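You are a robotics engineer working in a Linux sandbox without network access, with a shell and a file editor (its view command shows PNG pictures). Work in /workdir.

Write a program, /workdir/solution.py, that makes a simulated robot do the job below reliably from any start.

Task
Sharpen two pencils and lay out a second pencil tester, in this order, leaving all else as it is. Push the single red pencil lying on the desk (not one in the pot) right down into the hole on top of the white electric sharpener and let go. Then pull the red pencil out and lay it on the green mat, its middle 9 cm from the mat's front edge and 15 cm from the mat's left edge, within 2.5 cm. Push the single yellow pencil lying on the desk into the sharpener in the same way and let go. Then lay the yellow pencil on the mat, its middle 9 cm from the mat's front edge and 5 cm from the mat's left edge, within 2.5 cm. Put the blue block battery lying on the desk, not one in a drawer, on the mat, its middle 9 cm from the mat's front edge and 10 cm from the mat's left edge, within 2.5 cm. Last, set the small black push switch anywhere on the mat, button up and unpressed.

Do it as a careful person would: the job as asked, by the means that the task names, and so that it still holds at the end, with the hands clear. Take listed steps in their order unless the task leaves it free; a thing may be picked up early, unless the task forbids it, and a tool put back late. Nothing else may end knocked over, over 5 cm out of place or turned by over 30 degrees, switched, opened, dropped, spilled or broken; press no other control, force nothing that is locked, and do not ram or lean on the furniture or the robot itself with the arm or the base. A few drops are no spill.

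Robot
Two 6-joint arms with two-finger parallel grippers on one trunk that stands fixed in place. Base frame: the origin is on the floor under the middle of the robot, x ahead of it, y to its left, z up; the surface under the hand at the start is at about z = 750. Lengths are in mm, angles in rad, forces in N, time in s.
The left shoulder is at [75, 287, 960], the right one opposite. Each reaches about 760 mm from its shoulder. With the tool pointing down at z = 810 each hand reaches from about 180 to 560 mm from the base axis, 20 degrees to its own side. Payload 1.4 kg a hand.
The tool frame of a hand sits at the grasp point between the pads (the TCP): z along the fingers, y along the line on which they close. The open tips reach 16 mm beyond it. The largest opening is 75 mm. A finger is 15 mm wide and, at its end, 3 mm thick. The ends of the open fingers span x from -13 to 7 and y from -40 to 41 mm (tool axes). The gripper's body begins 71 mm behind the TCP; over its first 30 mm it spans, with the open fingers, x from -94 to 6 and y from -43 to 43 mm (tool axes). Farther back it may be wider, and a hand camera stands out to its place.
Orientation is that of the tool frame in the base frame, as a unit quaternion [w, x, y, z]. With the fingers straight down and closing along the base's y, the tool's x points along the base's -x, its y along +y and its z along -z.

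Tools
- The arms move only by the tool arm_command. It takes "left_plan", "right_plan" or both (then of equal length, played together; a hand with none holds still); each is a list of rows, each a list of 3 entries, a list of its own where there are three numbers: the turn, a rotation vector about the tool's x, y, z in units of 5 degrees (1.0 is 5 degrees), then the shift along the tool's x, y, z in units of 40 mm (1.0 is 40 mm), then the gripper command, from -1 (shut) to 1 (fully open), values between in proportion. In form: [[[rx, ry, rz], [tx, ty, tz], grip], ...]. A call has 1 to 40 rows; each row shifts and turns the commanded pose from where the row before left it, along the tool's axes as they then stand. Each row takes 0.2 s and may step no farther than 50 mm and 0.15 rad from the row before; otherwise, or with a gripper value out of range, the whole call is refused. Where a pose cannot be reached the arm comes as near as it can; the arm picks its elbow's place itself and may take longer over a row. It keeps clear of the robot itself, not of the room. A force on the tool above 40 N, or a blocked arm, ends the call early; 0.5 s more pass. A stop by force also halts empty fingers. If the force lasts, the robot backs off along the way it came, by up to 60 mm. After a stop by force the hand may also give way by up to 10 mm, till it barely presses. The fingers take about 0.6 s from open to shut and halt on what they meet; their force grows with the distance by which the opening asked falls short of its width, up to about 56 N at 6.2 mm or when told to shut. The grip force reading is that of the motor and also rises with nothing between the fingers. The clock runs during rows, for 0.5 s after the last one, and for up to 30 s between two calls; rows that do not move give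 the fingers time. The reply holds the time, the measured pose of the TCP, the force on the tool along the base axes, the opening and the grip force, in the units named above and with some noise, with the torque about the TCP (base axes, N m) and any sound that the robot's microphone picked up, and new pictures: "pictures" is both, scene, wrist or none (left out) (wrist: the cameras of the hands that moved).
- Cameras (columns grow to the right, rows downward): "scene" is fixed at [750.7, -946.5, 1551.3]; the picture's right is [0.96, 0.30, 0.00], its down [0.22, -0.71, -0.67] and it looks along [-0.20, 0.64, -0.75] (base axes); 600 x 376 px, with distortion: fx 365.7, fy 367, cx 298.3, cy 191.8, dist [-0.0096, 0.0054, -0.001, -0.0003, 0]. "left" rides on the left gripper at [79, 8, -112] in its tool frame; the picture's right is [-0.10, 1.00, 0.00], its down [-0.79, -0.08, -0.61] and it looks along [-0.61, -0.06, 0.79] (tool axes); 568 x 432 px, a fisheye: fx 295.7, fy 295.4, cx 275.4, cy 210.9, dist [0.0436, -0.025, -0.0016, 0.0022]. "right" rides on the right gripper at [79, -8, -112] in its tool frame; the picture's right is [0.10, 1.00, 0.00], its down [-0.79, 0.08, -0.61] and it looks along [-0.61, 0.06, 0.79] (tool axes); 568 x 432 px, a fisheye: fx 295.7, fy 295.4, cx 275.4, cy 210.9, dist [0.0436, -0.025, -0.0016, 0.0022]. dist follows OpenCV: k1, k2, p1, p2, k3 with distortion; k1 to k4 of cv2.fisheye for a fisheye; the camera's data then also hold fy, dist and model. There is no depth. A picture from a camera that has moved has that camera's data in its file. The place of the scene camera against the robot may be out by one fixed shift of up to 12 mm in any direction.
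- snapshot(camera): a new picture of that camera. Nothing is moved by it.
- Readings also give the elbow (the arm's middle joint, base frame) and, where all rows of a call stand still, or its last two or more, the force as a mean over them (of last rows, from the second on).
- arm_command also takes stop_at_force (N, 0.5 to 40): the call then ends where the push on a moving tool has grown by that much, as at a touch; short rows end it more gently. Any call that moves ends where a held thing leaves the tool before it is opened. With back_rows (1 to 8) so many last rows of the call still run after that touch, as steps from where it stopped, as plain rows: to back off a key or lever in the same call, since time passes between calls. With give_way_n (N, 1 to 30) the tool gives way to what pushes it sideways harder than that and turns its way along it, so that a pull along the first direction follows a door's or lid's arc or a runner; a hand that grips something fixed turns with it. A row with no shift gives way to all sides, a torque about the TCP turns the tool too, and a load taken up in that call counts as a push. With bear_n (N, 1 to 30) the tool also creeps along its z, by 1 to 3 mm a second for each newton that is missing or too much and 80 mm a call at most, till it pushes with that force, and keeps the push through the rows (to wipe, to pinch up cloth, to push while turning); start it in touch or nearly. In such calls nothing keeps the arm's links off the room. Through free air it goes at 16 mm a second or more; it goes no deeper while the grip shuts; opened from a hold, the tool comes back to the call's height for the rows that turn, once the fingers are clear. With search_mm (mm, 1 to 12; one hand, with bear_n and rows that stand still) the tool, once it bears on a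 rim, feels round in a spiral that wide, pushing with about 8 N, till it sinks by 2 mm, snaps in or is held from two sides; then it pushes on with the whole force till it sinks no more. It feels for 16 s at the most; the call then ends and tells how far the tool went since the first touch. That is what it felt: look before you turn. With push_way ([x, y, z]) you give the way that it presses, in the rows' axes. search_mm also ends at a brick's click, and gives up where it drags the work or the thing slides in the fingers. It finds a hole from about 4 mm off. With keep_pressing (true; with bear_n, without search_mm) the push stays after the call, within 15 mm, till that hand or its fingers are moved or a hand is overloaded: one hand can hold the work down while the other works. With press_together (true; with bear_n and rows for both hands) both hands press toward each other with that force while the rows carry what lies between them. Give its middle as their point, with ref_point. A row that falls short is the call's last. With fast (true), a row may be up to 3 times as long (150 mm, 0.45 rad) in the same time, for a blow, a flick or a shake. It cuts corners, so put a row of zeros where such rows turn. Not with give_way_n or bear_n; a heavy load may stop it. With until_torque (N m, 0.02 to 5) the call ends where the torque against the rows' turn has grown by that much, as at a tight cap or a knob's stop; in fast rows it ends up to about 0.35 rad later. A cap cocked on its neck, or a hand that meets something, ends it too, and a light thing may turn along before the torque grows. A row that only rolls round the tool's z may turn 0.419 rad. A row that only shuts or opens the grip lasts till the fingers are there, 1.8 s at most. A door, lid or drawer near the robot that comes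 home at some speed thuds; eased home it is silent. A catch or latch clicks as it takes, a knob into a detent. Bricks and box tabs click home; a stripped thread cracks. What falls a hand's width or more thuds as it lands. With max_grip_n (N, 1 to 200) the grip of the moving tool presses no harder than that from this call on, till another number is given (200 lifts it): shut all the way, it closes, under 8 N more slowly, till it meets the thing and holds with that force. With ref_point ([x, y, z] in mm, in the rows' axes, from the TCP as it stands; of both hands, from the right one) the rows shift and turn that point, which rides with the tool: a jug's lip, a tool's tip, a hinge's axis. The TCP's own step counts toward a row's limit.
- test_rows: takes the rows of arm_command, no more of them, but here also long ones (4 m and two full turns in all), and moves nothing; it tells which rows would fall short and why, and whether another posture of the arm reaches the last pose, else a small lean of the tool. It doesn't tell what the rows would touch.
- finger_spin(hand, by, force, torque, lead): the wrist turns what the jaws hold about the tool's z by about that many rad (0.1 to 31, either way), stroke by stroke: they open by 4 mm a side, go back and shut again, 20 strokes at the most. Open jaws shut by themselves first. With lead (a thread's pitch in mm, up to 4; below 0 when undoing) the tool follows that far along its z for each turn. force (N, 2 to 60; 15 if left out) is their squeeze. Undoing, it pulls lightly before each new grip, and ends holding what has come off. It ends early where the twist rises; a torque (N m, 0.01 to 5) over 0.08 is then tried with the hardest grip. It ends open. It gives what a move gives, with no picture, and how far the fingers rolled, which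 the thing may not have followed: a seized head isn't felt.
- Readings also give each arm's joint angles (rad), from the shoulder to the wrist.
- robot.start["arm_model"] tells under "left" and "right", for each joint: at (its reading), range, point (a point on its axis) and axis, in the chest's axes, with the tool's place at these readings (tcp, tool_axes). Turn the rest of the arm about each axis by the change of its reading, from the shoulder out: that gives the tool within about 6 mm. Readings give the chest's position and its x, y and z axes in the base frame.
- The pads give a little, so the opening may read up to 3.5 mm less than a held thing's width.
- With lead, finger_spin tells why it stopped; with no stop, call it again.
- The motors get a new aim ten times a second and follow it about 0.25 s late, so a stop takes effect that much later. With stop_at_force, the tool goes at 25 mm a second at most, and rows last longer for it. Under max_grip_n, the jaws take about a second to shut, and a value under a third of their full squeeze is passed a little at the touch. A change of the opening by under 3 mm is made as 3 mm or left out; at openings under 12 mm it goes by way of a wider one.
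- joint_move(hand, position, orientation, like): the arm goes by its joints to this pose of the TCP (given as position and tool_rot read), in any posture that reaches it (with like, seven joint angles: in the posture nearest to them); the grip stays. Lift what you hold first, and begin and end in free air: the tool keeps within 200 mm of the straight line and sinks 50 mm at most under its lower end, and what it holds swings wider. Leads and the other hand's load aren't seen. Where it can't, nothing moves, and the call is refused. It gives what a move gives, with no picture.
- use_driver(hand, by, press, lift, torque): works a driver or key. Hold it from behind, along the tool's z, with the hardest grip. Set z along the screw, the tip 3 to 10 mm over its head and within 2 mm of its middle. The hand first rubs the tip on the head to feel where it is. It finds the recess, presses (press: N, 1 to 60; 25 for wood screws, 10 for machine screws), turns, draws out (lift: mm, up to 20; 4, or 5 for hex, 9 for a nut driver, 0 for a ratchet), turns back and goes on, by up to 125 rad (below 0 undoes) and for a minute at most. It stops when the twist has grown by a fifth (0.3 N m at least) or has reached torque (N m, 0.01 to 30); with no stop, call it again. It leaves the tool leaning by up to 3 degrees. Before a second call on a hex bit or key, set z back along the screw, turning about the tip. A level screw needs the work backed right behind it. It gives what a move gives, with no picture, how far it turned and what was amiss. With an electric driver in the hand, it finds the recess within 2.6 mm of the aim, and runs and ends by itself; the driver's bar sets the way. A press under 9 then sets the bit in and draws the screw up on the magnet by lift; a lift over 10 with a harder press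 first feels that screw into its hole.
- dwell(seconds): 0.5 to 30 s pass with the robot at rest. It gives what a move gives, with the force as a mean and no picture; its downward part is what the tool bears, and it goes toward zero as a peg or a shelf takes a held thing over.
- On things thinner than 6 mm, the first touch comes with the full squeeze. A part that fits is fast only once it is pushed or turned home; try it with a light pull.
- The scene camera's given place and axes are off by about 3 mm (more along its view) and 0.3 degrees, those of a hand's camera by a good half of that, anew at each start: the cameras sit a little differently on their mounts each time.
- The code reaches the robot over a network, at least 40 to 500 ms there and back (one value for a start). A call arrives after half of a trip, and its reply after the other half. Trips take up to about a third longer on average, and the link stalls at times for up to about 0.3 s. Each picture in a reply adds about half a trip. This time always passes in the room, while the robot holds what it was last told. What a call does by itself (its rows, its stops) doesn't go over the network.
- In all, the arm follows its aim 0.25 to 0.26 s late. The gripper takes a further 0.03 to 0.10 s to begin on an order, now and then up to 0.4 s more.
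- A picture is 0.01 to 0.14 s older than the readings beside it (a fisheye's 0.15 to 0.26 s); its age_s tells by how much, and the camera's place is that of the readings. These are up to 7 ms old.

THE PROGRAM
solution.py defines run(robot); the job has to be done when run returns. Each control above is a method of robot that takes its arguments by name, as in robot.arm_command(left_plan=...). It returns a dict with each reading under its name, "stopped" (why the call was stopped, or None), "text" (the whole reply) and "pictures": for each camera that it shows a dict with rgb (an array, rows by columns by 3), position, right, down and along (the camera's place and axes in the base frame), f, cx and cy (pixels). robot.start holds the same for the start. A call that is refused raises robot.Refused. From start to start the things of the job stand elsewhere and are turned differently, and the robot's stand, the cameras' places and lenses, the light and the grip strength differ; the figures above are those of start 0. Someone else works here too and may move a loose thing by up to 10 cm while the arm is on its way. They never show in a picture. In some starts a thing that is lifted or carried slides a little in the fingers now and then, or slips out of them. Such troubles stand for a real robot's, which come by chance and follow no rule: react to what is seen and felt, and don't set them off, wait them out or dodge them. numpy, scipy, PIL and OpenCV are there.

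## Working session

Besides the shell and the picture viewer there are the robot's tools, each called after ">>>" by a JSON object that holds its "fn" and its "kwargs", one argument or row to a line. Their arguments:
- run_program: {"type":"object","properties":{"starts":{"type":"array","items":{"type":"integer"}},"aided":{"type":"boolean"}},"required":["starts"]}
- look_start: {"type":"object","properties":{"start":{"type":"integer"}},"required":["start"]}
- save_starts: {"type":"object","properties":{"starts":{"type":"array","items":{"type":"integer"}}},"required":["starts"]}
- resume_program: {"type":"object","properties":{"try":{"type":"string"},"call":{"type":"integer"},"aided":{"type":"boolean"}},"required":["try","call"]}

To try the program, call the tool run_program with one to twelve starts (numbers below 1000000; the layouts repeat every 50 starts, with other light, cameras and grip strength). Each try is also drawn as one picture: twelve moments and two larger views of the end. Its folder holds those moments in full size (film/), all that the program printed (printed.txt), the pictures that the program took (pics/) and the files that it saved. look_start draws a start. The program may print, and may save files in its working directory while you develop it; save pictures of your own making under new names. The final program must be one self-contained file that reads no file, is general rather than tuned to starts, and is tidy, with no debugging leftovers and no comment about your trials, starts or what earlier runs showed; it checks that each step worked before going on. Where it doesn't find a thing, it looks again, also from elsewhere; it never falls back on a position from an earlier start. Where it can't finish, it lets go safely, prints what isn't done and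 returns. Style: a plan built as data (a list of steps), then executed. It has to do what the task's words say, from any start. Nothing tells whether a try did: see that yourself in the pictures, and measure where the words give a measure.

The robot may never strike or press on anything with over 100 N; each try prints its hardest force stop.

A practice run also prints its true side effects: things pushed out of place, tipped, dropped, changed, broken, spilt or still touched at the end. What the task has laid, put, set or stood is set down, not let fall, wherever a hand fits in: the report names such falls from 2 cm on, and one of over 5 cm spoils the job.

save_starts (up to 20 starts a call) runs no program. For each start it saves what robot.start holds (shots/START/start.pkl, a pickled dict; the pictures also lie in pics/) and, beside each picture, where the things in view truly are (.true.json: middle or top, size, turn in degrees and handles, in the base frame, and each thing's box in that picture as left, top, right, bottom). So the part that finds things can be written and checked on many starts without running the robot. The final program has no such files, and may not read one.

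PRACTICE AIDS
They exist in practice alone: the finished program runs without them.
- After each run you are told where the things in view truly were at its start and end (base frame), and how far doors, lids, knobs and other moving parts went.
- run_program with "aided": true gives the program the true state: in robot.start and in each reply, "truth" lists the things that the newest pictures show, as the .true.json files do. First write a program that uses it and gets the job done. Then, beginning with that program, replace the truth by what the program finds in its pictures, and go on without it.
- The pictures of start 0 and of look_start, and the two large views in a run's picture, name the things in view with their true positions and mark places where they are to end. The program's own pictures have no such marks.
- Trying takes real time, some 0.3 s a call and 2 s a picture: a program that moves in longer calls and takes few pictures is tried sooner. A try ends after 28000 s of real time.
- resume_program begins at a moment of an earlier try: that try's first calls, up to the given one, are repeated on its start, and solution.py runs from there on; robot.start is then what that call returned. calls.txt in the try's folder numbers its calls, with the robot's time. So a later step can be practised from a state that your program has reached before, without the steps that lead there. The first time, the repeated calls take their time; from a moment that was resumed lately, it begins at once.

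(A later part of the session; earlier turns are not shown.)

```bash
cd /workdir && cat src/g_job.py
```

```text
# ---------------------------------------------------------------- looking about

LOOSE = (RED, YELLOW, BATTERY, SWITCH)
# Where the cameras are pointed in a search, and the part of the desk that is searched, in the mat's frame.
SEARCH = [(-100, -50), (-200, -100), (40, 130), (90, -130), (-100, -260), (-130, 170), (-260, 60), (-260, -260),
          (170, 60), (120, -340), (0, 300), (-100, -450)]
SEARCH_AREA = ([-340, -600, -200], [240, 420, 200])


class Lookout:
    """Moves the hands' cameras about and keeps track of where things are."""

    def __init__(self, robot):
        self.robot, self.readings = robot, dict(robot.start)
        self.arms = [Arm(robot, side, self.readings) for side in ("left", "right")]
        self.room, self.last_seen, self.sureness = None, {}, {}

    def travel(self, arm, q):
        way = self.room.way(arm, q) if arm.slack(q) > 0 else None
        if way is None:
            raise Trouble(f"the {arm.side} arm has no free way")
        arm.follow(way)

    def park(self, arm):
        if abs(arm.home - arm.joints()).max() > 0.1:
            self.travel(arm, arm.home)

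    def nearest_free_arm(self, point):
        """The nearer of the arms that hold nothing; the other one is parked."""
        arm = min((a for a in self.arms if not len(a.load)), key=lambda a: np.linalg.norm(a.base - point))
        self.park(self.room.other(arm))
        return arm

    def look(self, arm, picture=None):
        """A picture of the hand's camera; the mat in it keeps the arm's errors known."""
        view = View(picture or self.robot.snapshot(camera=arm.side)["pictures"][arm.side])
        view.pose = arm.true_pose() @ arm.mount
        fit = fit_to_mat(view, self.room.mat, rough=len(arm.sightings) < 2)
        print("      look", len(LOG), arm.side, round(self.readings["time"]), *((difference(view.pose, fit[0])[0].round(1), np.degrees(difference(view.pose, fit[0])[1]).round(1), fit[1][:3].round(1)) if fit else ["no fit"]))  # DEV
        if fit:
            arm.learn(*fit)
            view.pose = arm.true_pose() @ arm.mount
        log(self, arm, view, fit)  # DEV
        return view

    def views_of(self, arm, target, distance, elevation, avoid=()):
        """Pictures of a point, each from a new side."""
        sides, arm.opening = list(avoid), FULL_OPENING
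        for side, q in self.room.viewpoints(arm, target, distance, elevation):
            way = all(abs(np.sin(side - used)) > 0.6 for used in sides) and self.room.way(arm, q)
            if way:
                sides.append(side)
                arm.follow(way)
                yield self.look(arm)

    def survey(self):
        """Find the mat, learn both arms' errors from pictures of it, and find the sharpener."""
        if self.room is None:
            self.find_the_mat()
        corner = apply(self.room.mat, np.r_[[0, -40] + 15 * self.room.dice.normal(size=2), 0])
        for arm in sorted(self.arms, key=lambda a: -np.linalg.norm(a.base - corner)):
            self.park(self.room.other(arm))
            for view in self.views_of(arm, corner, 270, 62):
                if len(arm.sightings) >= 2:
                    self.notice_missing(view, corner)
                if len(arm.sightings) >= 4:
                    break
        if min(len(arm.sightings) for arm in self.arms) < 3:
            raise Trouble("the hands' cameras saw too little of the mat")
        self.find(HOLE)

    def find_the_mat(self):
        at_start = self.readings["time"] == self.robot.start["time"]
        pictures = self.robot.start["pictures"] if at_start else self.robot.snapshot(camera="scene")["pictures"]
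        mat = find_mat(View(pictures["scene"]))
        if mat is None:
            for arm in self.arms:
                arm.follow([arm.home])
            raise Trouble("the mat is not in view")
        self.room = Room(mat, self.arms)
        for arm in self.arms:
            self.look(arm, pictures.get(arm.side))

    def notice(self, view, thing, near, reach, share=1.0):
        """Look for a thing round a point in a picture and note where it lies; True if it is there."""
        def search(point, within):
            ground = DESK_Z if thing is HOLE else self.room.ground(point)
            return locate(view, thing, pose(self.room.mat[:3, :3], [*point[:2], ground + thing.level]), within)

        score, frame = search(near, reach)
        if score > thing.enough / 2 and self.room.ground(frame[:3, 3]) != self.room.ground(near):
            score, frame = search(frame[:3, 3], 6)
        print("      notice", thing.name, round(score, 2), undo(self.room.mat, frame[:3, 3]).round(1), round(np.degrees(bearing(frame[:3, 0]))), round(cone_evidence(view, thing, frame), 2) if thing.pencil else "")  # DEV
        if score < share * thing.enough or box_distance(undo(self.room.mat, frame[:3, 3]), *SEARCH_AREA) > 0:
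            return False
        old = self.room.places.get(thing)
        still = old is not None and np.linalg.norm(old[:3, 3] - frame[:3, 3]) < 25
        forward = self.sureness.get(thing, 1.0) * (old[:3, 0] @ frame[:3, 0]) if still else 0.0
        if thing.pencil:
            forward += cone_evidence(view, thing, frame)
            if abs(forward) < 0.1:
                return False
            self.sureness[thing] = abs(forward)
        frame = turned(frame, UP * np.pi * (forward < 0))
        frame = shifted(frame, thing.pencil * CONE / 2 * frame[:3, 0])
        self.room.places[thing] = raised(frame, thing.height / 2 - thing.level)
        if thing is HOLE:
            self.room.hole = frame[:3, 3]
        self.last_seen[thing] = frame[:3, 3]
        return True

    def notice_missing(self, view, near, wanted=(*LOOSE, HOLE)):
        for thing in wanted:
            if thing not in self.room.places:
                self.notice(view, thing, near, 230)

    def find(self, thing):
        """A thing's frame; if that is not known, look from one place after another."""
        if thing not in self.room.places and thing is self.room.standing:
            self.notice_standing(thing, self.watch_hole(self.nearest_free_arm(self.find(HOLE)[:3, 3])))
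        spots = [apply(self.room.mat, [x, y, 0]) for x, y in SEARCH]
        if thing in self.last_seen:
            spots = [self.last_seen[thing], *sorted(spots, key=lambda s: np.linalg.norm(s - self.last_seen[thing]))]
        for spot in spots:
            if thing in self.room.places:
                break
            spot = np.r_[spot[:2], MAT_Z]
            for view in itertools.islice(self.views_of(self.nearest_free_arm(spot), spot, 240, 65), 2):
                if self.notice(view, thing, spot, 230):
                    break
        if thing not in self.room.places:
            raise Trouble(f"the {thing.name} is nowhere to be seen")
        return self.room.places[thing]

    def lose(self, thing, why):
        """Forget where a thing is, so that it is looked for again."""
        self.room.places.pop(thing, None)
        raise Trouble(f"the {thing.name} {why}")

    # -- at the sharpener

    def ring_in(self, view):
        score, frame = locate(view, HOLE, pose(np.eye(3), self.room.hole), 14)
        print("      ring", round(score, 2), undo(self.room.mat, frame[:3, 3]).round(1))  # DEV
        return frame[:3, 3] if score > HOLE.enough else None

    def by_the_hole(self, view):
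        """The view, its camera shifted so that it sees the hole just where that is taken to be."""
        ring = self.ring_in(view)
        if ring is not None:
            view.pose = shifted(view.pose, self.room.hole - ring)
        return view

    def watch_hole(self, arm, avoid=()):
        """Pictures of the sharpener from up to two sides, which also give the hole's place anew."""
        views = list(itertools.islice(self.views_of(arm, self.room.hole + 30 * UP, 200, 36, avoid), 2))
        rings = [ring for ring in map(self.ring_in, views) if ring is not None]
        if not rings:
            self.lose(HOLE, "is not where it was")
        self.room.hole = np.mean(rings, axis=0)
        return [self.by_the_hole(view) for view in views]

    def in_hole(self, thing):
        """The frame of a pencil that stands right down in the sharpener."""
        return frame_along(-UP, level(0), self.room.hole + (thing.length / 2 - HOLE_DEPTH) * UP)

    def notice_standing(self, thing, views):
        """Note how a pencil stands in the sharpener, or that it does not."""
        seen = triangulate(views, thing.blunt_half(), self.in_hole(thing))
        print("      standing", None if seen is None else ((apply(seen, thing.tip) - self.room.hole).round(1), seen[:3, 0].round(2), undo(seen, self.room.hole).round(1)))  # DEV
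        if seen is not None and np.linalg.norm(undo(seen, self.room.hole)[1:]) < 8:
            self.room.places[thing] = seen
        return thing in self.room.places

    def free_spots(self, near):
        """Points of the mat, in its frame, round which a picture shows nothing but mat; the nearest first."""
        middle = apply(self.room.mat, [60, -170, 0])
        xs, ys = np.arange(0.0, 200), np.arange(-400.0, 0)
        grid = ground_grid(self.room.mat, xs, ys)
        for view in self.views_of(self.nearest_free_arm(middle), middle, 240, 70):
            bare = cv2.morphologyEx(np.uint8(shades(view, grid, 1.0)["bare"] > 0.5), cv2.MORPH_CLOSE, np.ones((4, 4)))
            room = ndimage.distance_transform_edt(np.pad(bare, 1))[1:-1, 1:-1]
            spots = [(xs[i], ys[j]) for i, j in 20 * np.argwhere(room[::20, ::20] > 34)]
            if len(spots) > 3:
                return sorted(spots, key=lambda spot: np.linalg.norm(apply(self.room.mat, [*spot, 0]) - near))
        raise Trouble("no free spot shows on the mat")


# ---------------------------------------------------------------- handling things

NEAR_ENOUGH = 14.0


class Job(Lookout):
    """The steps of the job; each of them goes on from whatever an earlier attempt has left."""

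    def __init__(self, robot):
        super().__init__(robot)
        self.grip, self.spots, self.tried = None, None, []

    def hand_to(self, arm, tool):
        self.park(self.room.other(arm))
        self.travel(arm, arm.joints_for(tool))

    def lying_at(self, thing, x, y, yaw):
        """The frame of a thing that lies at a point of the mat's frame."""
        frame = self.room.mat @ pose(turn(UP * yaw), [x, y, 0])
        return raised(frame, self.room.ground(frame[:3, 3]) - MAT_Z + thing.height / 2)

    def desk_places(self, thing):
        return [(abs(np.sin(yaw)) + 0.002 * abs(y + 60), self.lying_at(thing, x, y, yaw))
                for x, y in itertools.product((-95, -150), (-60, 30, -150))
                for yaw in np.radians(np.arange(0, 360, 45))]

    # -- taking hold

    def pick_up(self, thing, targets):
        """Take a thing with a grip that serves for one of the targets."""
        for _ in range(4):
            place = self.find(thing)
            grip = choose_grip(self.room, thing, place, targets, self.tried)
            if grip is None:
                self.bring_within_reach(thing, targets)
            elif self.take(grip):
                return
        raise Trouble(f"the {thing.name} could not be taken")

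    def bring_within_reach(self, thing, targets):
        """Lay a thing down where a hand can take it on to one of the targets."""
        for place in sorted(self.desk_places(thing), key=lambda entry: entry[0]):
            grip = choose_grip(self.room, thing, self.room.places[thing], [place])
            if (grip and not crowding(self.room, thing, place[1], grip.hold)
                    and choose_grip(self.room, thing, place[1], targets)):
                if self.take(grip):
                    self.put_down([place])
                return
        raise Trouble(f"no hand reaches the {thing.name}")

    def take(self, grip):
        """Carry out a grip; one that ends in trouble stays noted, so that another is preferred next."""
        self.tried.append(grip)
        taken = self.pull_out(grip) if upright(grip.source) else self.take_lying(grip)
        self.tried.pop()
        return taken

    def take_lying(self, grip):
        """Go down to a thing, checking on the way that it is still there; False if it has moved."""
        thing, arm, hold, source = grip
        planned, crowded = self.room.places[thing], crowding(self.room, thing, source, hold)
        tool, arm.opening = source @ hold, FULL_OPENING
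        self.hand_to(arm, backed(tool, LIFT))
        for height, reach, leeway in ((LIFT, 20, 14), (thing.height + 8, 10, 14)):
            if height < LIFT:
                arm.opening = thing.width + PLAY
                arm.glide(backed(tool, height))
            view = self.look(arm)
            if not self.notice(view, thing, self.room.places[thing][:3, 3], reach, 0.8):
                if not self.notice(view, thing, planned[:3, 3], 130):
                    self.lose(thing, "is not where it was")
            if height == LIFT:
                for other in set(LOOSE) - {thing}:
                    self.notice(view, other, planned[:3, 3], 90)
            source = self.room.places[thing] @ np.linalg.inv(planned) @ grip.source
            shift, twist = difference(tool, source @ hold)
            tool = source @ hold
            if (np.linalg.norm(shift) + 50 * np.linalg.norm(twist) > leeway
                    or crowding(self.room, thing, source, hold) > crowded + 2):
                arm.glide(backed(grip.source @ hold, LIFT))
                return False
        arm.settle(backed(tool, height), within=(1.5, 1.5, 3))
        if arm.press_down(tool) > 5.5:
            self.lose(thing, "is in the fingers' way")
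        self.shut(grip)
        arm.glide(backed(tool, LIFT), step=15)
        self.check_hold()
        return True

    def pull_out(self, grip):
        """Take the pencil that stands in the sharpener and draw it out."""
        thing, arm, hold, source = grip
        arm.opening = thing.width + 2 * PLAY
        self.hand_to(arm, backed(source @ hold, BACK_OFF))
        seen = triangulate([self.look(arm)], thing.blunt_half(), source, sides=1)
        if seen is None:
            self.lose(thing, "does not show in the sharpener")
        print("      own view", difference(source, seen)[0].round(1), np.degrees(difference(source, seen)[1]).round(1))  # DEV
        tool = seen @ hold
        arm.settle(backed(tool, BACK_OFF), within=(2, 2, 3))
        arm.glide(tool, step=8)
        arm.settle(tool, within=(1.2, 1.2, 3))
        self.shut(grip)
        tool = shifted(tool, -(HOLE_DEPTH + 4) * unit(seen[:3, 0] - UP))
        arm.glide(tool, step=6)
        arm.glide(raised(tool, LIFT - HOLE_DEPTH - 8), step=12)
        self.check_hold()
        self.room.standing = None
        return True

    def shut(self, grip):
        del self.room.places[grip.thing]
        self.keep(grip)
        grip.arm.set_opening(0)
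        print("      shut", grip.arm.width(), self.readings[grip.arm.side + "_finger_force"])  # DEV
        self.check_hold()

    def keep(self, grip):
        self.grip = grip
        points = undo(grip.hold, np.linspace(-grip.thing.tip, grip.thing.tip, 7))
        grip.arm.load = np.c_[points, np.full(7, grip.thing.width / 2 + 2)]

    def holding(self):
        thing, arm = self.grip[:2]
        return thing.width - 4.5 < arm.width() < thing.width + 5

    def check_hold(self):
        if not self.holding():
            raise Trouble(f"the {self.grip.thing.name} is not in the fingers")

    # -- letting go

    def target_for_load(self, targets):
        """The best of the targets for what the hand holds; if there is none, that is laid on the desk."""
        thing, arm, hold, _ = self.grip
        for places in (targets, self.desk_places(thing)):
            place = best_place(self.room, thing, arm, hold, within_reach(arm, hold, places))[1]
            if place is not None:
                if places is targets:
                    return place
                self.put_down([(0.0, place)])
                break
        raise Trouble(f"the {thing.name} has to be taken anew")

    def release(self, play):
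        thing, arm, hold, _ = self.grip
        self.last_seen[thing] = (arm.true_pose() @ np.linalg.inv(hold))[:3, 3]
        self.grip, arm.load = None, ()
        arm.set_opening(max(arm.width(), thing.width) + play)

    def put_down(self, targets):
        """Lower the held thing until it rests, let go, and see where it lies."""
        thing, arm, hold, _ = self.grip
        place = self.target_for_load(targets)
        tool = place @ hold
        tool = raised(tool, max(0, self.room.ground(place[:3, 3]) - apply(tool, FINGERTIP)[2]))
        self.hand_to(arm, backed(tool, LIFT))
        self.look(arm)
        arm.glide(backed(tool, 14), step=15)
        arm.settle(backed(tool, 14), within=(2.5, 2.5, 4))
        self.check_hold()
        if arm.press_down(tool) > 9:
            raise Trouble(f"something is in the way of the {thing.name}")
        self.release(PLAY)
        arm.glide(backed(tool, 20), step=10)
        arm.glide(backed(tool, LIFT))
        arm.set_opening(FULL_OPENING)
        self.room.places[thing] = frame_along(place[:3, 0], UP, place[:3, 3])
        if not self.notice(self.look(arm), thing, place[:3, 3], 40):
            del self.room.places[thing]

    def insert(self):
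        """Bring the held pencil over the hole under the other hand's camera, push it down and let go."""
        self.find(HOLE)
        thing, arm, hold, _ = self.grip
        watcher = self.room.other(arm)
        place = self.target_for_load(all_round(self.in_hole(thing)))
        self.hand_to(arm, raised(place @ hold, LIFT))
        arm.settle(raised(place @ hold, LIFT), within=(4, 4, 4))
        own, old_hole = self.look(arm), self.room.hole
        views = self.watch_hole(watcher, [bearing(own.pose[:3, 3] - old_hole)])
        self.check_hold()
        held = arm.true_pose() @ np.linalg.inv(hold)
        seen = triangulate(views, thing, held)
        seen = triangulate([own, *views], thing, held) if seen is None else seen
        if seen is None:
            raise Trouble(f"the {thing.name} does not show over the sharpener")
        print("      in hand", difference(held, seen)[0].round(1), np.degrees(difference(held, seen)[1]).round(1))  # DEV
        hold = np.linalg.inv(seen) @ arm.true_pose()
        self.keep(self.grip._replace(hold=hold))
        tool, tip = shifted(place, self.room.hole - old_hole) @ hold, undo(hold, thing.tip)

        arm.settle(raised(tool, HOLE_DEPTH + 8), tip, within=(1, 1, 2.5), tries=8)
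        held = arm.true_pose() @ np.linalg.inv(hold)
        seen = triangulate([self.by_the_hole(self.look(watcher))], thing, held, sides=1)
        print("      near", (apply(held, thing.tip) - self.room.hole).round(1), None if seen is None else (apply(seen, thing.tip) - self.room.hole).round(1))  # DEV
        if seen is None or np.linalg.norm((apply(seen, thing.tip) - self.room.hole)[:2]) > 2.5:
            raise Trouble(f"the {thing.name} is not over the hole")

        self.room.standing = thing
        for depth in (4, 13):
            arm.glide(raised(tool, HOLE_DEPTH - depth), step=4)
            print("      in", depth, (apply(arm.true_pose(), tip) - self.room.hole).round(1), self.readings[arm.side + "_wrist_force"])  # DEV
        if apply(arm.true_pose(), tip)[2] > HOLE_Z - 7:
            raise Trouble(f"the {thing.name} has met the hole's rim")
        arm.glide(raised(tool, 10), step=5)
        arm.press_down(tool, (2, 7, 12, 17))
        self.release(2 * PLAY)
        arm.glide(backed(arm.true_pose(), BACK_OFF), step=10)
        self.readings.update(self.robot.dwell(seconds=3))
        self.notice_standing(thing, [self.look(arm), self.by_the_hole(self.look(watcher))])

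    def recover(self):
        """After trouble: forget a load that is gone, and draw the hands out of tight places."""
        if self.grip and not self.holding():
            self.release(PLAY)
        for arm in self.arms:
            tool = arm.true_pose()
            lowest = min(apply(tool, [FINGERTIP, *(ball[:3] for ball in arm.load)]), key=lambda point: point[2])
            at_hole = self.room.hole is not None and np.linalg.norm((lowest - self.room.hole)[:2]) < 40
            rise = (HOLE_Z + 30 if at_hole else MAT_Z + 50) - lowest[2]
            if len(arm.load) and rise > 0:
                arm.glide(raised(tool, rise), step=8)
            elif not len(arm.load) and arm.opening < FULL_OPENING and (at_hole or rise > 0):
                arm.glide(backed(tool, BACK_OFF if at_hole else rise), step=10)
        if self.grip:
            self.room.standing = None

    def finish(self):
        """Lay down what is still held and take both hands clear."""
        if self.grip:
            self.put_down(self.desk_places(self.grip.thing))
        for arm in self.arms:
            self.park(arm)

    # -- the steps

    def is_right_down(self, thing):
        place = self.find(thing)
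        return upright(place) and apply(place, thing.tip)[2] < HOLE_Z - HOLE_DEPTH + 7

    def sharpen(self, thing):
        if not self.grip:
            self.find(HOLE)
            if self.is_right_down(thing):
                return
            self.pick_up(thing, all_round(self.in_hole(thing)))
        self.insert()
        if not self.is_right_down(thing):
            raise Trouble(f"the {thing.name} is not right down in the sharpener")

    def lies_at(self, thing, spot):
        x, y, _ = undo(self.room.mat, self.find(thing)[:3, 3])
        if spot is None:
            return box_distance(np.array([x, y]), [0, -MAT_WIDTH], [MAT_DEPTH, 0]) < -thing.length / 2 - 3
        return np.hypot(x - spot[0], y + spot[1]) < NEAR_ENOUGH

    def mat_places(self, thing, spot):
        """Frames in which a thing may be laid, the neatest being the cheapest."""
        if spot is None:
            if not self.grip:
                self.spots = self.free_spots(self.find(thing)[:3, 3])[:24:3]
            points = [(0.1 * rank, x, y) for rank, (x, y) in enumerate(self.spots)]
        else:
            points = [(0.0, spot[0], -spot[1]), (2.0, spot[0] - 8, -spot[1])]
        yaws = np.radians([0, 12, -12, 22, -22] if thing.pencil else [0, 20, -20, 45, -45, 90])
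        return [place for (cost, x, y), yaw, flip in itertools.product(points, yaws, (0, np.pi))
                for place in leaning(self.lying_at(thing, x, y, yaw + flip),
                                     cost + (6 if thing.pencil else 1) * abs(yaw))]

    def lay(self, thing, spot):
        """Lay a thing so far from the mat's front and left edges, or with no spot anywhere on the mat."""
        if not self.grip and self.lies_at(thing, spot):
            return
        targets = self.mat_places(thing, spot)
        if not self.grip:
            self.pick_up(thing, targets)
        self.put_down(targets)
        if not self.lies_at(thing, spot):
            raise Trouble(f"the {thing.name} does not lie where it should")

    def check_layout(self):
        """Look at everything that was laid once more, and put right what is not in its place."""
        laid = [arguments for _, action, *arguments in PLAN if action is Job.lay]
        if not self.grip:
            middle = np.mean([self.last_seen[thing] for thing, _ in laid], axis=0)
            for view in itertools.islice(self.views_of(self.nearest_free_arm(middle), middle, 260, 70), 1):
                for thing, _ in laid:
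                    if not self.notice(view, thing, self.last_seen[thing], 25):
                        self.room.places.pop(thing, None)
        for thing, spot in sorted(laid, key=lambda entry: not (self.grip and entry[0] is self.grip.thing)):
            self.lay(thing, spot)

    def attempt(self, action, *arguments, times=8):
        """Try a step until it works; False if it never does."""
        for _ in range(times):
            try:
                action(self, *arguments)
                return True
            except (Trouble, self.robot.Refused, np.linalg.LinAlgError) as trouble:
                print("Trouble:", trouble)
                if self.room and action is not Job.recover:
                    self.attempt(Job.recover, times=2)
        return False


PLAN = [
    ("look over the desk", Job.survey),
    ("push the red pencil into the sharpener", Job.sharpen, RED),
    ("lay the red pencil on the mat", Job.lay, RED, (90, 150)),
    ("push the yellow pencil into the sharpener", Job.sharpen, YELLOW),
    ("lay the yellow pencil on the mat", Job.lay, YELLOW, (90, 50)),
    ("put the battery on the mat", Job.lay, BATTERY, (90, 100)),
    ("set the push switch on the mat", Job.lay, SWITCH, None),
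    ("check the layout", Job.check_layout),
]


def run(robot):
    job = Job(robot)
    for number, (words, action, *arguments) in enumerate(PLAN):
        if not job.attempt(action, *arguments):
            print("Not done:", "; ".join(step[0] for step in PLAN[number:]))
            break
        print("Done:", words)
    if job.room and not job.attempt(Job.finish, times=3):
        print("Not done: take the hands clear")
```

```bash
cd /workdir && cat src/c0_mat.py src/c1_find.py; cat dev/t10.py dev/devtail.py dev/build.py dev/common.py; ls runs
```

```text
def ground_grid(frame, xs, ys):
    """Points of a frame's own plane; rows run along its x, columns along its y."""
    x, y = np.meshgrid(xs, ys, indexing="ij")
    return apply(frame, np.stack([x, y, np.zeros_like(x)], axis=-1))


def find_mat(view):
    """The mat's frame: the rectangle that covers the most green and the least wood, or None."""
    cell = 4.0
    span = np.arange(-700, 701, cell)
    hue, sat, val = hsv_of(view.colours(ground_grid(pose(np.eye(3), [550, 0, MAT_Z]), span, span)))
    green = (hue > 95) & (hue < 185) & (sat > 0.4) & (val > 0.14)
    wood = (hue > 12) & (hue < 55) & (sat > 0.15) & (val > 0.17)
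    votes = (green - 1.0 * wood - 0.02).astype(np.float32)
    size, middle = (round(MAT_WIDTH / cell), round(MAT_DEPTH / cell)), (len(span) - 1) / 2

    def best_at(angle):
        twist = cv2.getRotationMatrix2D((middle, middle), -np.degrees(angle), 1)
        score = cv2.blur(cv2.warpAffine(votes, twist, votes.shape), size, borderType=cv2.BORDER_CONSTANT)
        row, col = np.unravel_index(score.argmax(), score.shape)
        return score[row, col], angle, np.array([span[row], span[col], 0]) - [cell / 2, cell / 2, 0]

    angle = max((best_at(a) for a in np.radians(np.arange(-90, 90, 3))), key=lambda b: b[0])[1]
    score, angle, at = max((best_at(angle + a) for a in np.radians(np.arange(-3, 3, 0.25))), key=lambda b: b[0])
    if score < 0.4:
        return None
    centre = turn(UP * angle) @ at + [550, 0, MAT_Z]
    angle += np.pi * (level(angle) @ centre < 0)
    return pose_with(turn(UP * angle), np.array([MAT_DEPTH / 2, -MAT_WIDTH / 2, 0]), centre)


# ---------------------------------------------------------------- finding things

def ramp(values, low, high):
    return np.clip((values - low) / (high - low), 0, 1).astype(np.float32)


def shades(view, points, cell):
    """How much each point of a grid looks like a paint, like bare desk or mat, and so on, from 0 to 1."""
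    logs = view.log_colours(points)
    r, g, b = logs.transpose(2, 0, 1)
    light = logs.max(axis=2)
    around = cv2.medianBlur(np.uint8(np.clip(50 * light + 180, 0, 255)), 2 * int(30 / cell) + 1) / 50 - 3.6
    dark, grey = ramp(around - light, 0.2, 0.55), ramp(np.hypot(r - g, g - b), 0.28, 0.16)
    wood = ramp(np.hypot(r - g - WOOD_TINT[0], g - b + WOOD_TINT[2]), 0.3, 0.16) * (1 - grey)
    green = ramp(g - r, 0.3, 0.5) * ramp(b - g, 0.1, 0.0)
    shown = ramp(light, -0.9, -0.6) * (1 - grey * ramp(light, 0.3, 0.1))
    red = ramp(r - 2 * g + b, 0.1, 0.35) * ramp(r - g, 0.2, 0.35) * ramp(g - b, -0.3, -0.15)
    glare = 0.35 * np.clip(light - around, 0, 0.5)
    yellow = ramp(np.minimum(r, g) - b + glare, 0.47, 0.62) * ramp(r - g, 0.55, 0.4) * ramp(r - g, -0.1, 0.0)
    return {"red": red, "not red": (1 - red) * shown, "yellow": yellow, "not yellow": (1 - yellow) * shown,
            "blue": ramp(b - np.maximum(r, g), 0.12, 0.3), "dark": dark, "white": grey * ramp(light, -0.4, -0.1),
            "bright": grey * ramp(light - around, -0.3, 0.0), "bare": np.maximum(wood, green) * (1 - dark)}


def block(length, width, hollow=(-1, -1)):
    """A rectangle round the origin, less a smaller one, as a test on points."""
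    return lambda x, y: ((abs(x) <= length / 2) & (abs(y) <= width / 2)
                         & ((abs(x) > hollow[0] / 2) | (abs(y) > hollow[1] / 2)))


def ring(inner, outer):
    return lambda x, y: (np.hypot(x, y) >= inner) & (np.hypot(x, y) <= outer)


class Thing:
    """A thing's size and its look: shades, where they are to be at a level over its foot, and their weights."""

    def __init__(self, name, size, level, look, enough, pencil=False):
        self.name, self.level, self.look, self.enough, self.pencil = name, level, look, enough, pencil
        self.length, self.width, self.height = size
        self.tip = np.array([self.length / 2, 0, 0])

    def blunt_half(self):
        """The same pencil, known only by the part that stands out of the sharpener."""
        look = [(shade, lambda x, y, region=region: region(x, y) & (x < 20), weight)
                for shade, region, weight in self.look]
        return Thing(self.name, (self.length, self.width, self.height), self.level, look, self.enough, True)


def pencil(paint, length):
    bar, halo = block(length - CONE, 6), block(length - CONE + 16, 20, (length - CONE, 11))
    look = [(paint, bar, 1), (paint, halo, -1), ("not " + paint, bar, -0.5)]
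    return Thing(paint + " pencil", (length, 7, 7), 3.5, look, 0.4, pencil=True)


CONE = 15.0
FACE, BODY, TABS = block(45, 25), block(17, 11), block(30, 4.5, (21, 9))
ROUND_FACE, ROUND_BODY = block(62, 40, (50, 30)), block(44, 30, (35, 20))
RED, YELLOW = pencil("red", 138), pencil("yellow", 150)
BATTERY = Thing("block battery", (49, 26, 17), 17, [
    ("blue", FACE, 1.3), ("bright", FACE, 0.6), ("bare", FACE, -0.7),
    ("blue", ROUND_FACE, -2), ("bright", ROUND_FACE, -0.6)], 0.66)
SWITCH = Thing("push switch", (31, 13, 6), 3, [
    ("dark", BODY, 0.25), ("bare", BODY, -0.5), ("bright", TABS, 0.35), ("bare", TABS, -0.2),
    ("bare", ROUND_BODY, 0.45), ("bright", ROUND_BODY, -0.5)], 0.76)
HOLE = Thing("sharpener's hole", (40, 40, 0), HOLE_Z - DESK_Z, [
    ("dark", ring(0, 9.5), 0.4), ("white", ring(0, 9.5), -0.6), ("white", ring(10.5, 16), 0.4),
    ("white", ring(16, 28), 0.3), ("dark", ring(10.5, 16), -0.6)], 0.65)


def match(view, thing, plane, reach, cell, angles):
    """The score and frame of the best fit of a thing's look on a plane, within reach of its origin."""
    inner, edge = int(reach / cell), int((thing.length / 2 + 9) / cell)
    span = cell * np.arange(-inner - edge, inner + edge + 1)
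    layers = shades(view, ground_grid(plane, span, span), cell)
    layers = {name: cv2.GaussianBlur(layers[name], (0, 0), 1 / cell) for name, _, _ in thing.look}
    x, y = cell * np.mgrid[-edge:edge + 1, -edge:edge + 1]
    best = -np.inf, None
    for angle in angles:
        own = x * np.cos(angle) + y * np.sin(angle), y * np.cos(angle) - x * np.sin(angle)
        score = 0
        for name, region, weight in thing.look:
            inside = np.float32(region(*own))
            score += weight / inside.sum() * cv2.matchTemplate(layers[name], inside, cv2.TM_CCORR)
        row, col = np.unravel_index(score.argmax(), score.shape)
        if score[row, col] > best[0]:
            best = score[row, col], plane @ pose(turn(UP * angle), [span[row + edge], span[col + edge], 0])
    return best


def locate(view, thing, plane, reach, spread=np.pi / 2):
    """Search coarsely, then finely; gives the score and the frame of the thing's look."""
    step, turns = 8 / thing.length, thing is not HOLE
    count = turns * round(spread / step)
    score, frame = match(view, thing, plane, reach, 2.0, step * np.arange(-count, count + 1))
    if score > thing.enough / 3:
        score, frame = match(view, thing, frame, 5, 0.5, 0.15 * step * np.arange(-5 * turns, 5 * turns + 1))
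    return score, frame


def cone_evidence(view, thing, frame):
    """Above zero where the bare cone lies at the paint's +x end, below zero where it lies at the other."""
    contrast = []
    for way in (1, -1):
        along = way * ((thing.length - CONE) / 2 + np.arange(2, 9, 0.5))
        logs = view.log_colours(ground_grid(frame, along, np.arange(-9, 9.1, 0.5))).mean(axis=0)
        middle, sides = logs[15:22].mean(axis=0), np.array([logs[:7].mean(axis=0), logs[-7:].mean(axis=0)])
        contrast.append(np.clip((middle - sides)[:, [0, 2]].mean(axis=1).min(), 0, 0.3))
    return contrast[0] - contrast[1]


def triangulate(views, thing, expected, sides=2):
    """The frame of a pencil in the air as pictures from so many sides give it, or None."""
    painted = np.outer([-thing.length / 2, thing.length / 2 - CONE], [1, 0, 0])
    for reach, spread in ((36, 0.5), (10, 0.12)):
        ends, axis = apply(expected, painted), expected[:3, 0]
        middle, normals = ends.mean(axis=0), []
        rows = [np.r_[-axis, axis, thing.length - CONE], *(0.02 * np.c_[np.eye(6), ends.ravel()])]
        for view in views:
            eye = view.pose[:3, 3]
            score, seen = locate(view, thing, frame_along(axis, eye - middle, middle), reach, spread)
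            print("      sight", round(score, 2), undo(frame_along(axis, eye - middle, middle), seen[:3, 3]).round(1))  # DEV
            if score > 0.25:
                ray = unit(seen[:3, 3] - eye)
                normal = unit(np.cross(ray, seen[:3, 0]))
                along = 0.15 * np.cross(normal, ray)
                rows += [score * np.r_[normal, 0, 0, 0, normal @ eye], score * np.r_[0, 0, 0, normal, normal @ eye],
                         score * np.r_[along, along, 2 * along @ eye]]
                normals.append(normal)
        if len(normals) < sides or np.linalg.svd(normals)[1][sides - 1] < 0.25:
            return None
        rows = np.array(rows)
        blunt, sharp = np.linalg.lstsq(rows[:, :6], rows[:, 6], rcond=None)[0].reshape(2, 3)
        expected = frame_along(sharp - blunt, expected[:3, 2], (blunt + sharp + CONE * unit(sharp - blunt)) / 2)
    return expected
import sys,time; sys.path.insert(0,'/workdir/dev')
import common,pickle,os
os.system('python3 /workdir/dev/build.py final /tmp/sol%d.py'%os.getpid()); exec(open('/tmp/sol%d.py'%os.getpid()).read())
np.set_printoptions(suppress=True,linewidth=250,precision=2)
class R: pass
rng=np.random.default_rng(int(sys.argv[1])); move=float(sys.argv[2])
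for s in (map(int,sys.argv[3:]) if len(sys.argv)>3 else range(50)):
    r=R();r.start=common.load(s);T=common.truth(s);J=Job(r)
    for a in J.arms: a.errors[:6]=rng.normal(size=6)*.035; a.errors[6:9]=rng.normal(size=3)*4
    a=np.radians(T['mat']['yaw']+90); M=pose(turn(UP*a),np.r_[T['mat']['centre'][:2],753]-225*level(a)+300*level(a+np.pi/2))
    J.room=room=Room(M,J.arms);room.hole=np.r_[T["hole"]["top"][:2],847.]
    TH=dict(red=RED,yellow=YELLOW,battery=BATTERY,switch=SWITCH)
    for k,th in TH.items(): room.places[th]=pose(turn(UP*(np.radians(T[k]['yaw']+(90 if k=='battery' else 0))+rng.normal()*move/200)),np.r_[T[k]['centre'][:2],750+th.height/2]+level(rng.random()*6.3)*move*rng.random())
    t=time.time();o=[];J.spots=[(40,-200),(40,-100),(40,-260),(200,-100)];J.grip=True
    for th,g in((RED,(90,150)),(YELLOW,(90,50)),(BATTERY,(90,100)),(SWITCH,None)):
        tg=J.mat_places(th,g)
        for src,dst in([(room.places[th],all_round(J.in_hole(th))),(J.in_hole(th),tg)] if th.pencil else [(room.places[th],tg)]):
            G=choose_grip(room,th,src,dst)
            if G is None: o.append('NONE(%s %s)'%(th.name[:3],src[:2,3].round())); continue
            c,p=best_place(room,th,G.arm,G.hold,within_reach(G.arm,G.hold,dst)); c0=best_place(room,th,G.arm,G.hold,within_reach(G.arm,G.hold,[(0,G.source)]))[0]
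            o.append('%s%+.0f/%+.0f %.1f %.1f'%(G.arm.side[0],np.sign(G.hold[0,0]),np.degrees(np.arcsin(G.hold[0,2])),c0,c))
        if G: room.places[th]=p
    print(s,M[:2,3].round(),' | '.join(o),'%.0fs'%(time.time()-t),flush=True)


import pickle, time
np.set_printoptions(suppress=True, linewidth=220)
LOG = []
def log(job, arm, view, fit):
    LOG.append(dict(side=arm.side, q=arm.joints(), fit=fit, pose=view.pose.copy(), mat=job.room.mat, tool=arm.true_pose(), t=job.readings["time"], truth=job.readings.get("truth"),
                    view={k: v for k, v in view.__dict__.items()}))
    with open("log.pkl", "ab") as f: pickle.dump(LOG[-1], f)
import builtins
def dprint(*a):
    with open("dev.txt", "a") as f: builtins.print(*a, file=f)
def print(*a):
    dprint(*a)
    if not str(a[0]).startswith("Done"): builtins.print(*a)
import sys
parts=[open(f'/workdir/src/{n}.py').read().strip('\n') for n in('a_base','b_view','c0_mat','c1_find','d_arm','e_room','f_grip','g_job')]
s='\n\n\n'.join(parts)+'\n'
if 'final' in sys.argv: s=''.join(l for l in s.splitlines(True) if not l.rstrip().endswith('# DEV'))
else: s=''.join(l.replace('print(','dprint(') if l.rstrip().endswith('# DEV') else l for l in s.splitlines(True))+open('/workdir/dev/devtail.py').read()
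open('/workdir/solution.py' if len(sys.argv)<3 else sys.argv[2],'w').write(s)
import json,pickle,numpy as np,cv2,os
from scipy.spatial.transform import Rotation as Rot
def load(s): return pickle.load(open(f'/workdir/shots/{s}/start.pkl','rb'))
def truth(s):
    T={}
    for c in ['scene','left','right']:
        for t in json.load(open(f'/workdir/shots/{s}/pics/000_{c}.true.json'))['things']:
            T[(t['name'],tuple(t.get('centre',t.get('top'))))]=t
    return named(T.values())
def named(ts):
    o={}
    for t in ts:
        n=t['name']
        if n=='blunt pencil' or (n.endswith('pencil') and t['size'][0] in (138,150)): o['red' if t['size'][0]<145 else 'yellow']=t
        elif n=='craft mat': o['mat']=t
        elif n=='sharpener hole': o['hole']=t
        elif n=='push switch': o['switch']=t
        elif n=='block battery' and (t['tilt']>45 or 'battery' not in o): o['battery']=t
        elif n=='electric pencil sharpener': o['sharpener']=t
    return o
def camR(p):
    R=np.array([p['right'],p['down'],p['along']],float).T
    u,_,vt=np.linalg.svd(R); return u@vt
def project(p,X,R=None,t=None):
    R=camR(p) if R is None else R; t=np.array(p['position']) if t is None else t
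    c=(np.atleast_2d(X)-t)@R
    k=p['dist']
    if p['model']=='fisheye':
        r=np.hypot(c[:,0],c[:,1])+1e-9; th=np.arctan2(r,c[:,2]); t2=th*th
        d=th*(1+t2*(k[0]+t2*(k[1]+t2*(k[2]+t2*k[3]))))/r
        x,y=c[:,0]*d,c[:,1]*d
    else:
        a,b=c[:,0]/c[:,2],c[:,1]/c[:,2]; r2=a*a+b*b
        g=1+r2*(k[0]+r2*(k[1]+r2*k[4]))
        x=a*g+2*k[2]*a*b+k[3]*(r2+2*a*a); y=b*g+k[2]*(r2+2*b*b)+2*k[3]*a*b
    return np.c_[p['f']*x+p['cx'],p['fy']*y+p['cy']]
def box(t,z=None):
    c=np.array(t['centre'],float);a=np.radians(t['yaw']);sx,sy,sz=t['size']
    if t.get('tilt',0)==90 and 'battery' in t['name']: sy,sz=sz,sy
    u=np.array([np.cos(a),np.sin(a),0]);v=np.array([-np.sin(a),np.cos(a),0])
    c[2]=t['foot_top_z'][1]
    P=[c+u*sx/2*i+v*sy/2*j for i,j in[(-1,-1),(1,-1),(1,1),(-1,1),(-1,-1)]]
    return np.vstack([np.linspace(P[i],P[i+1],40) for i in range(4)])
004_start0
005_start5
006_start0
007_start0
008_start0
009_start0
010_start0
```

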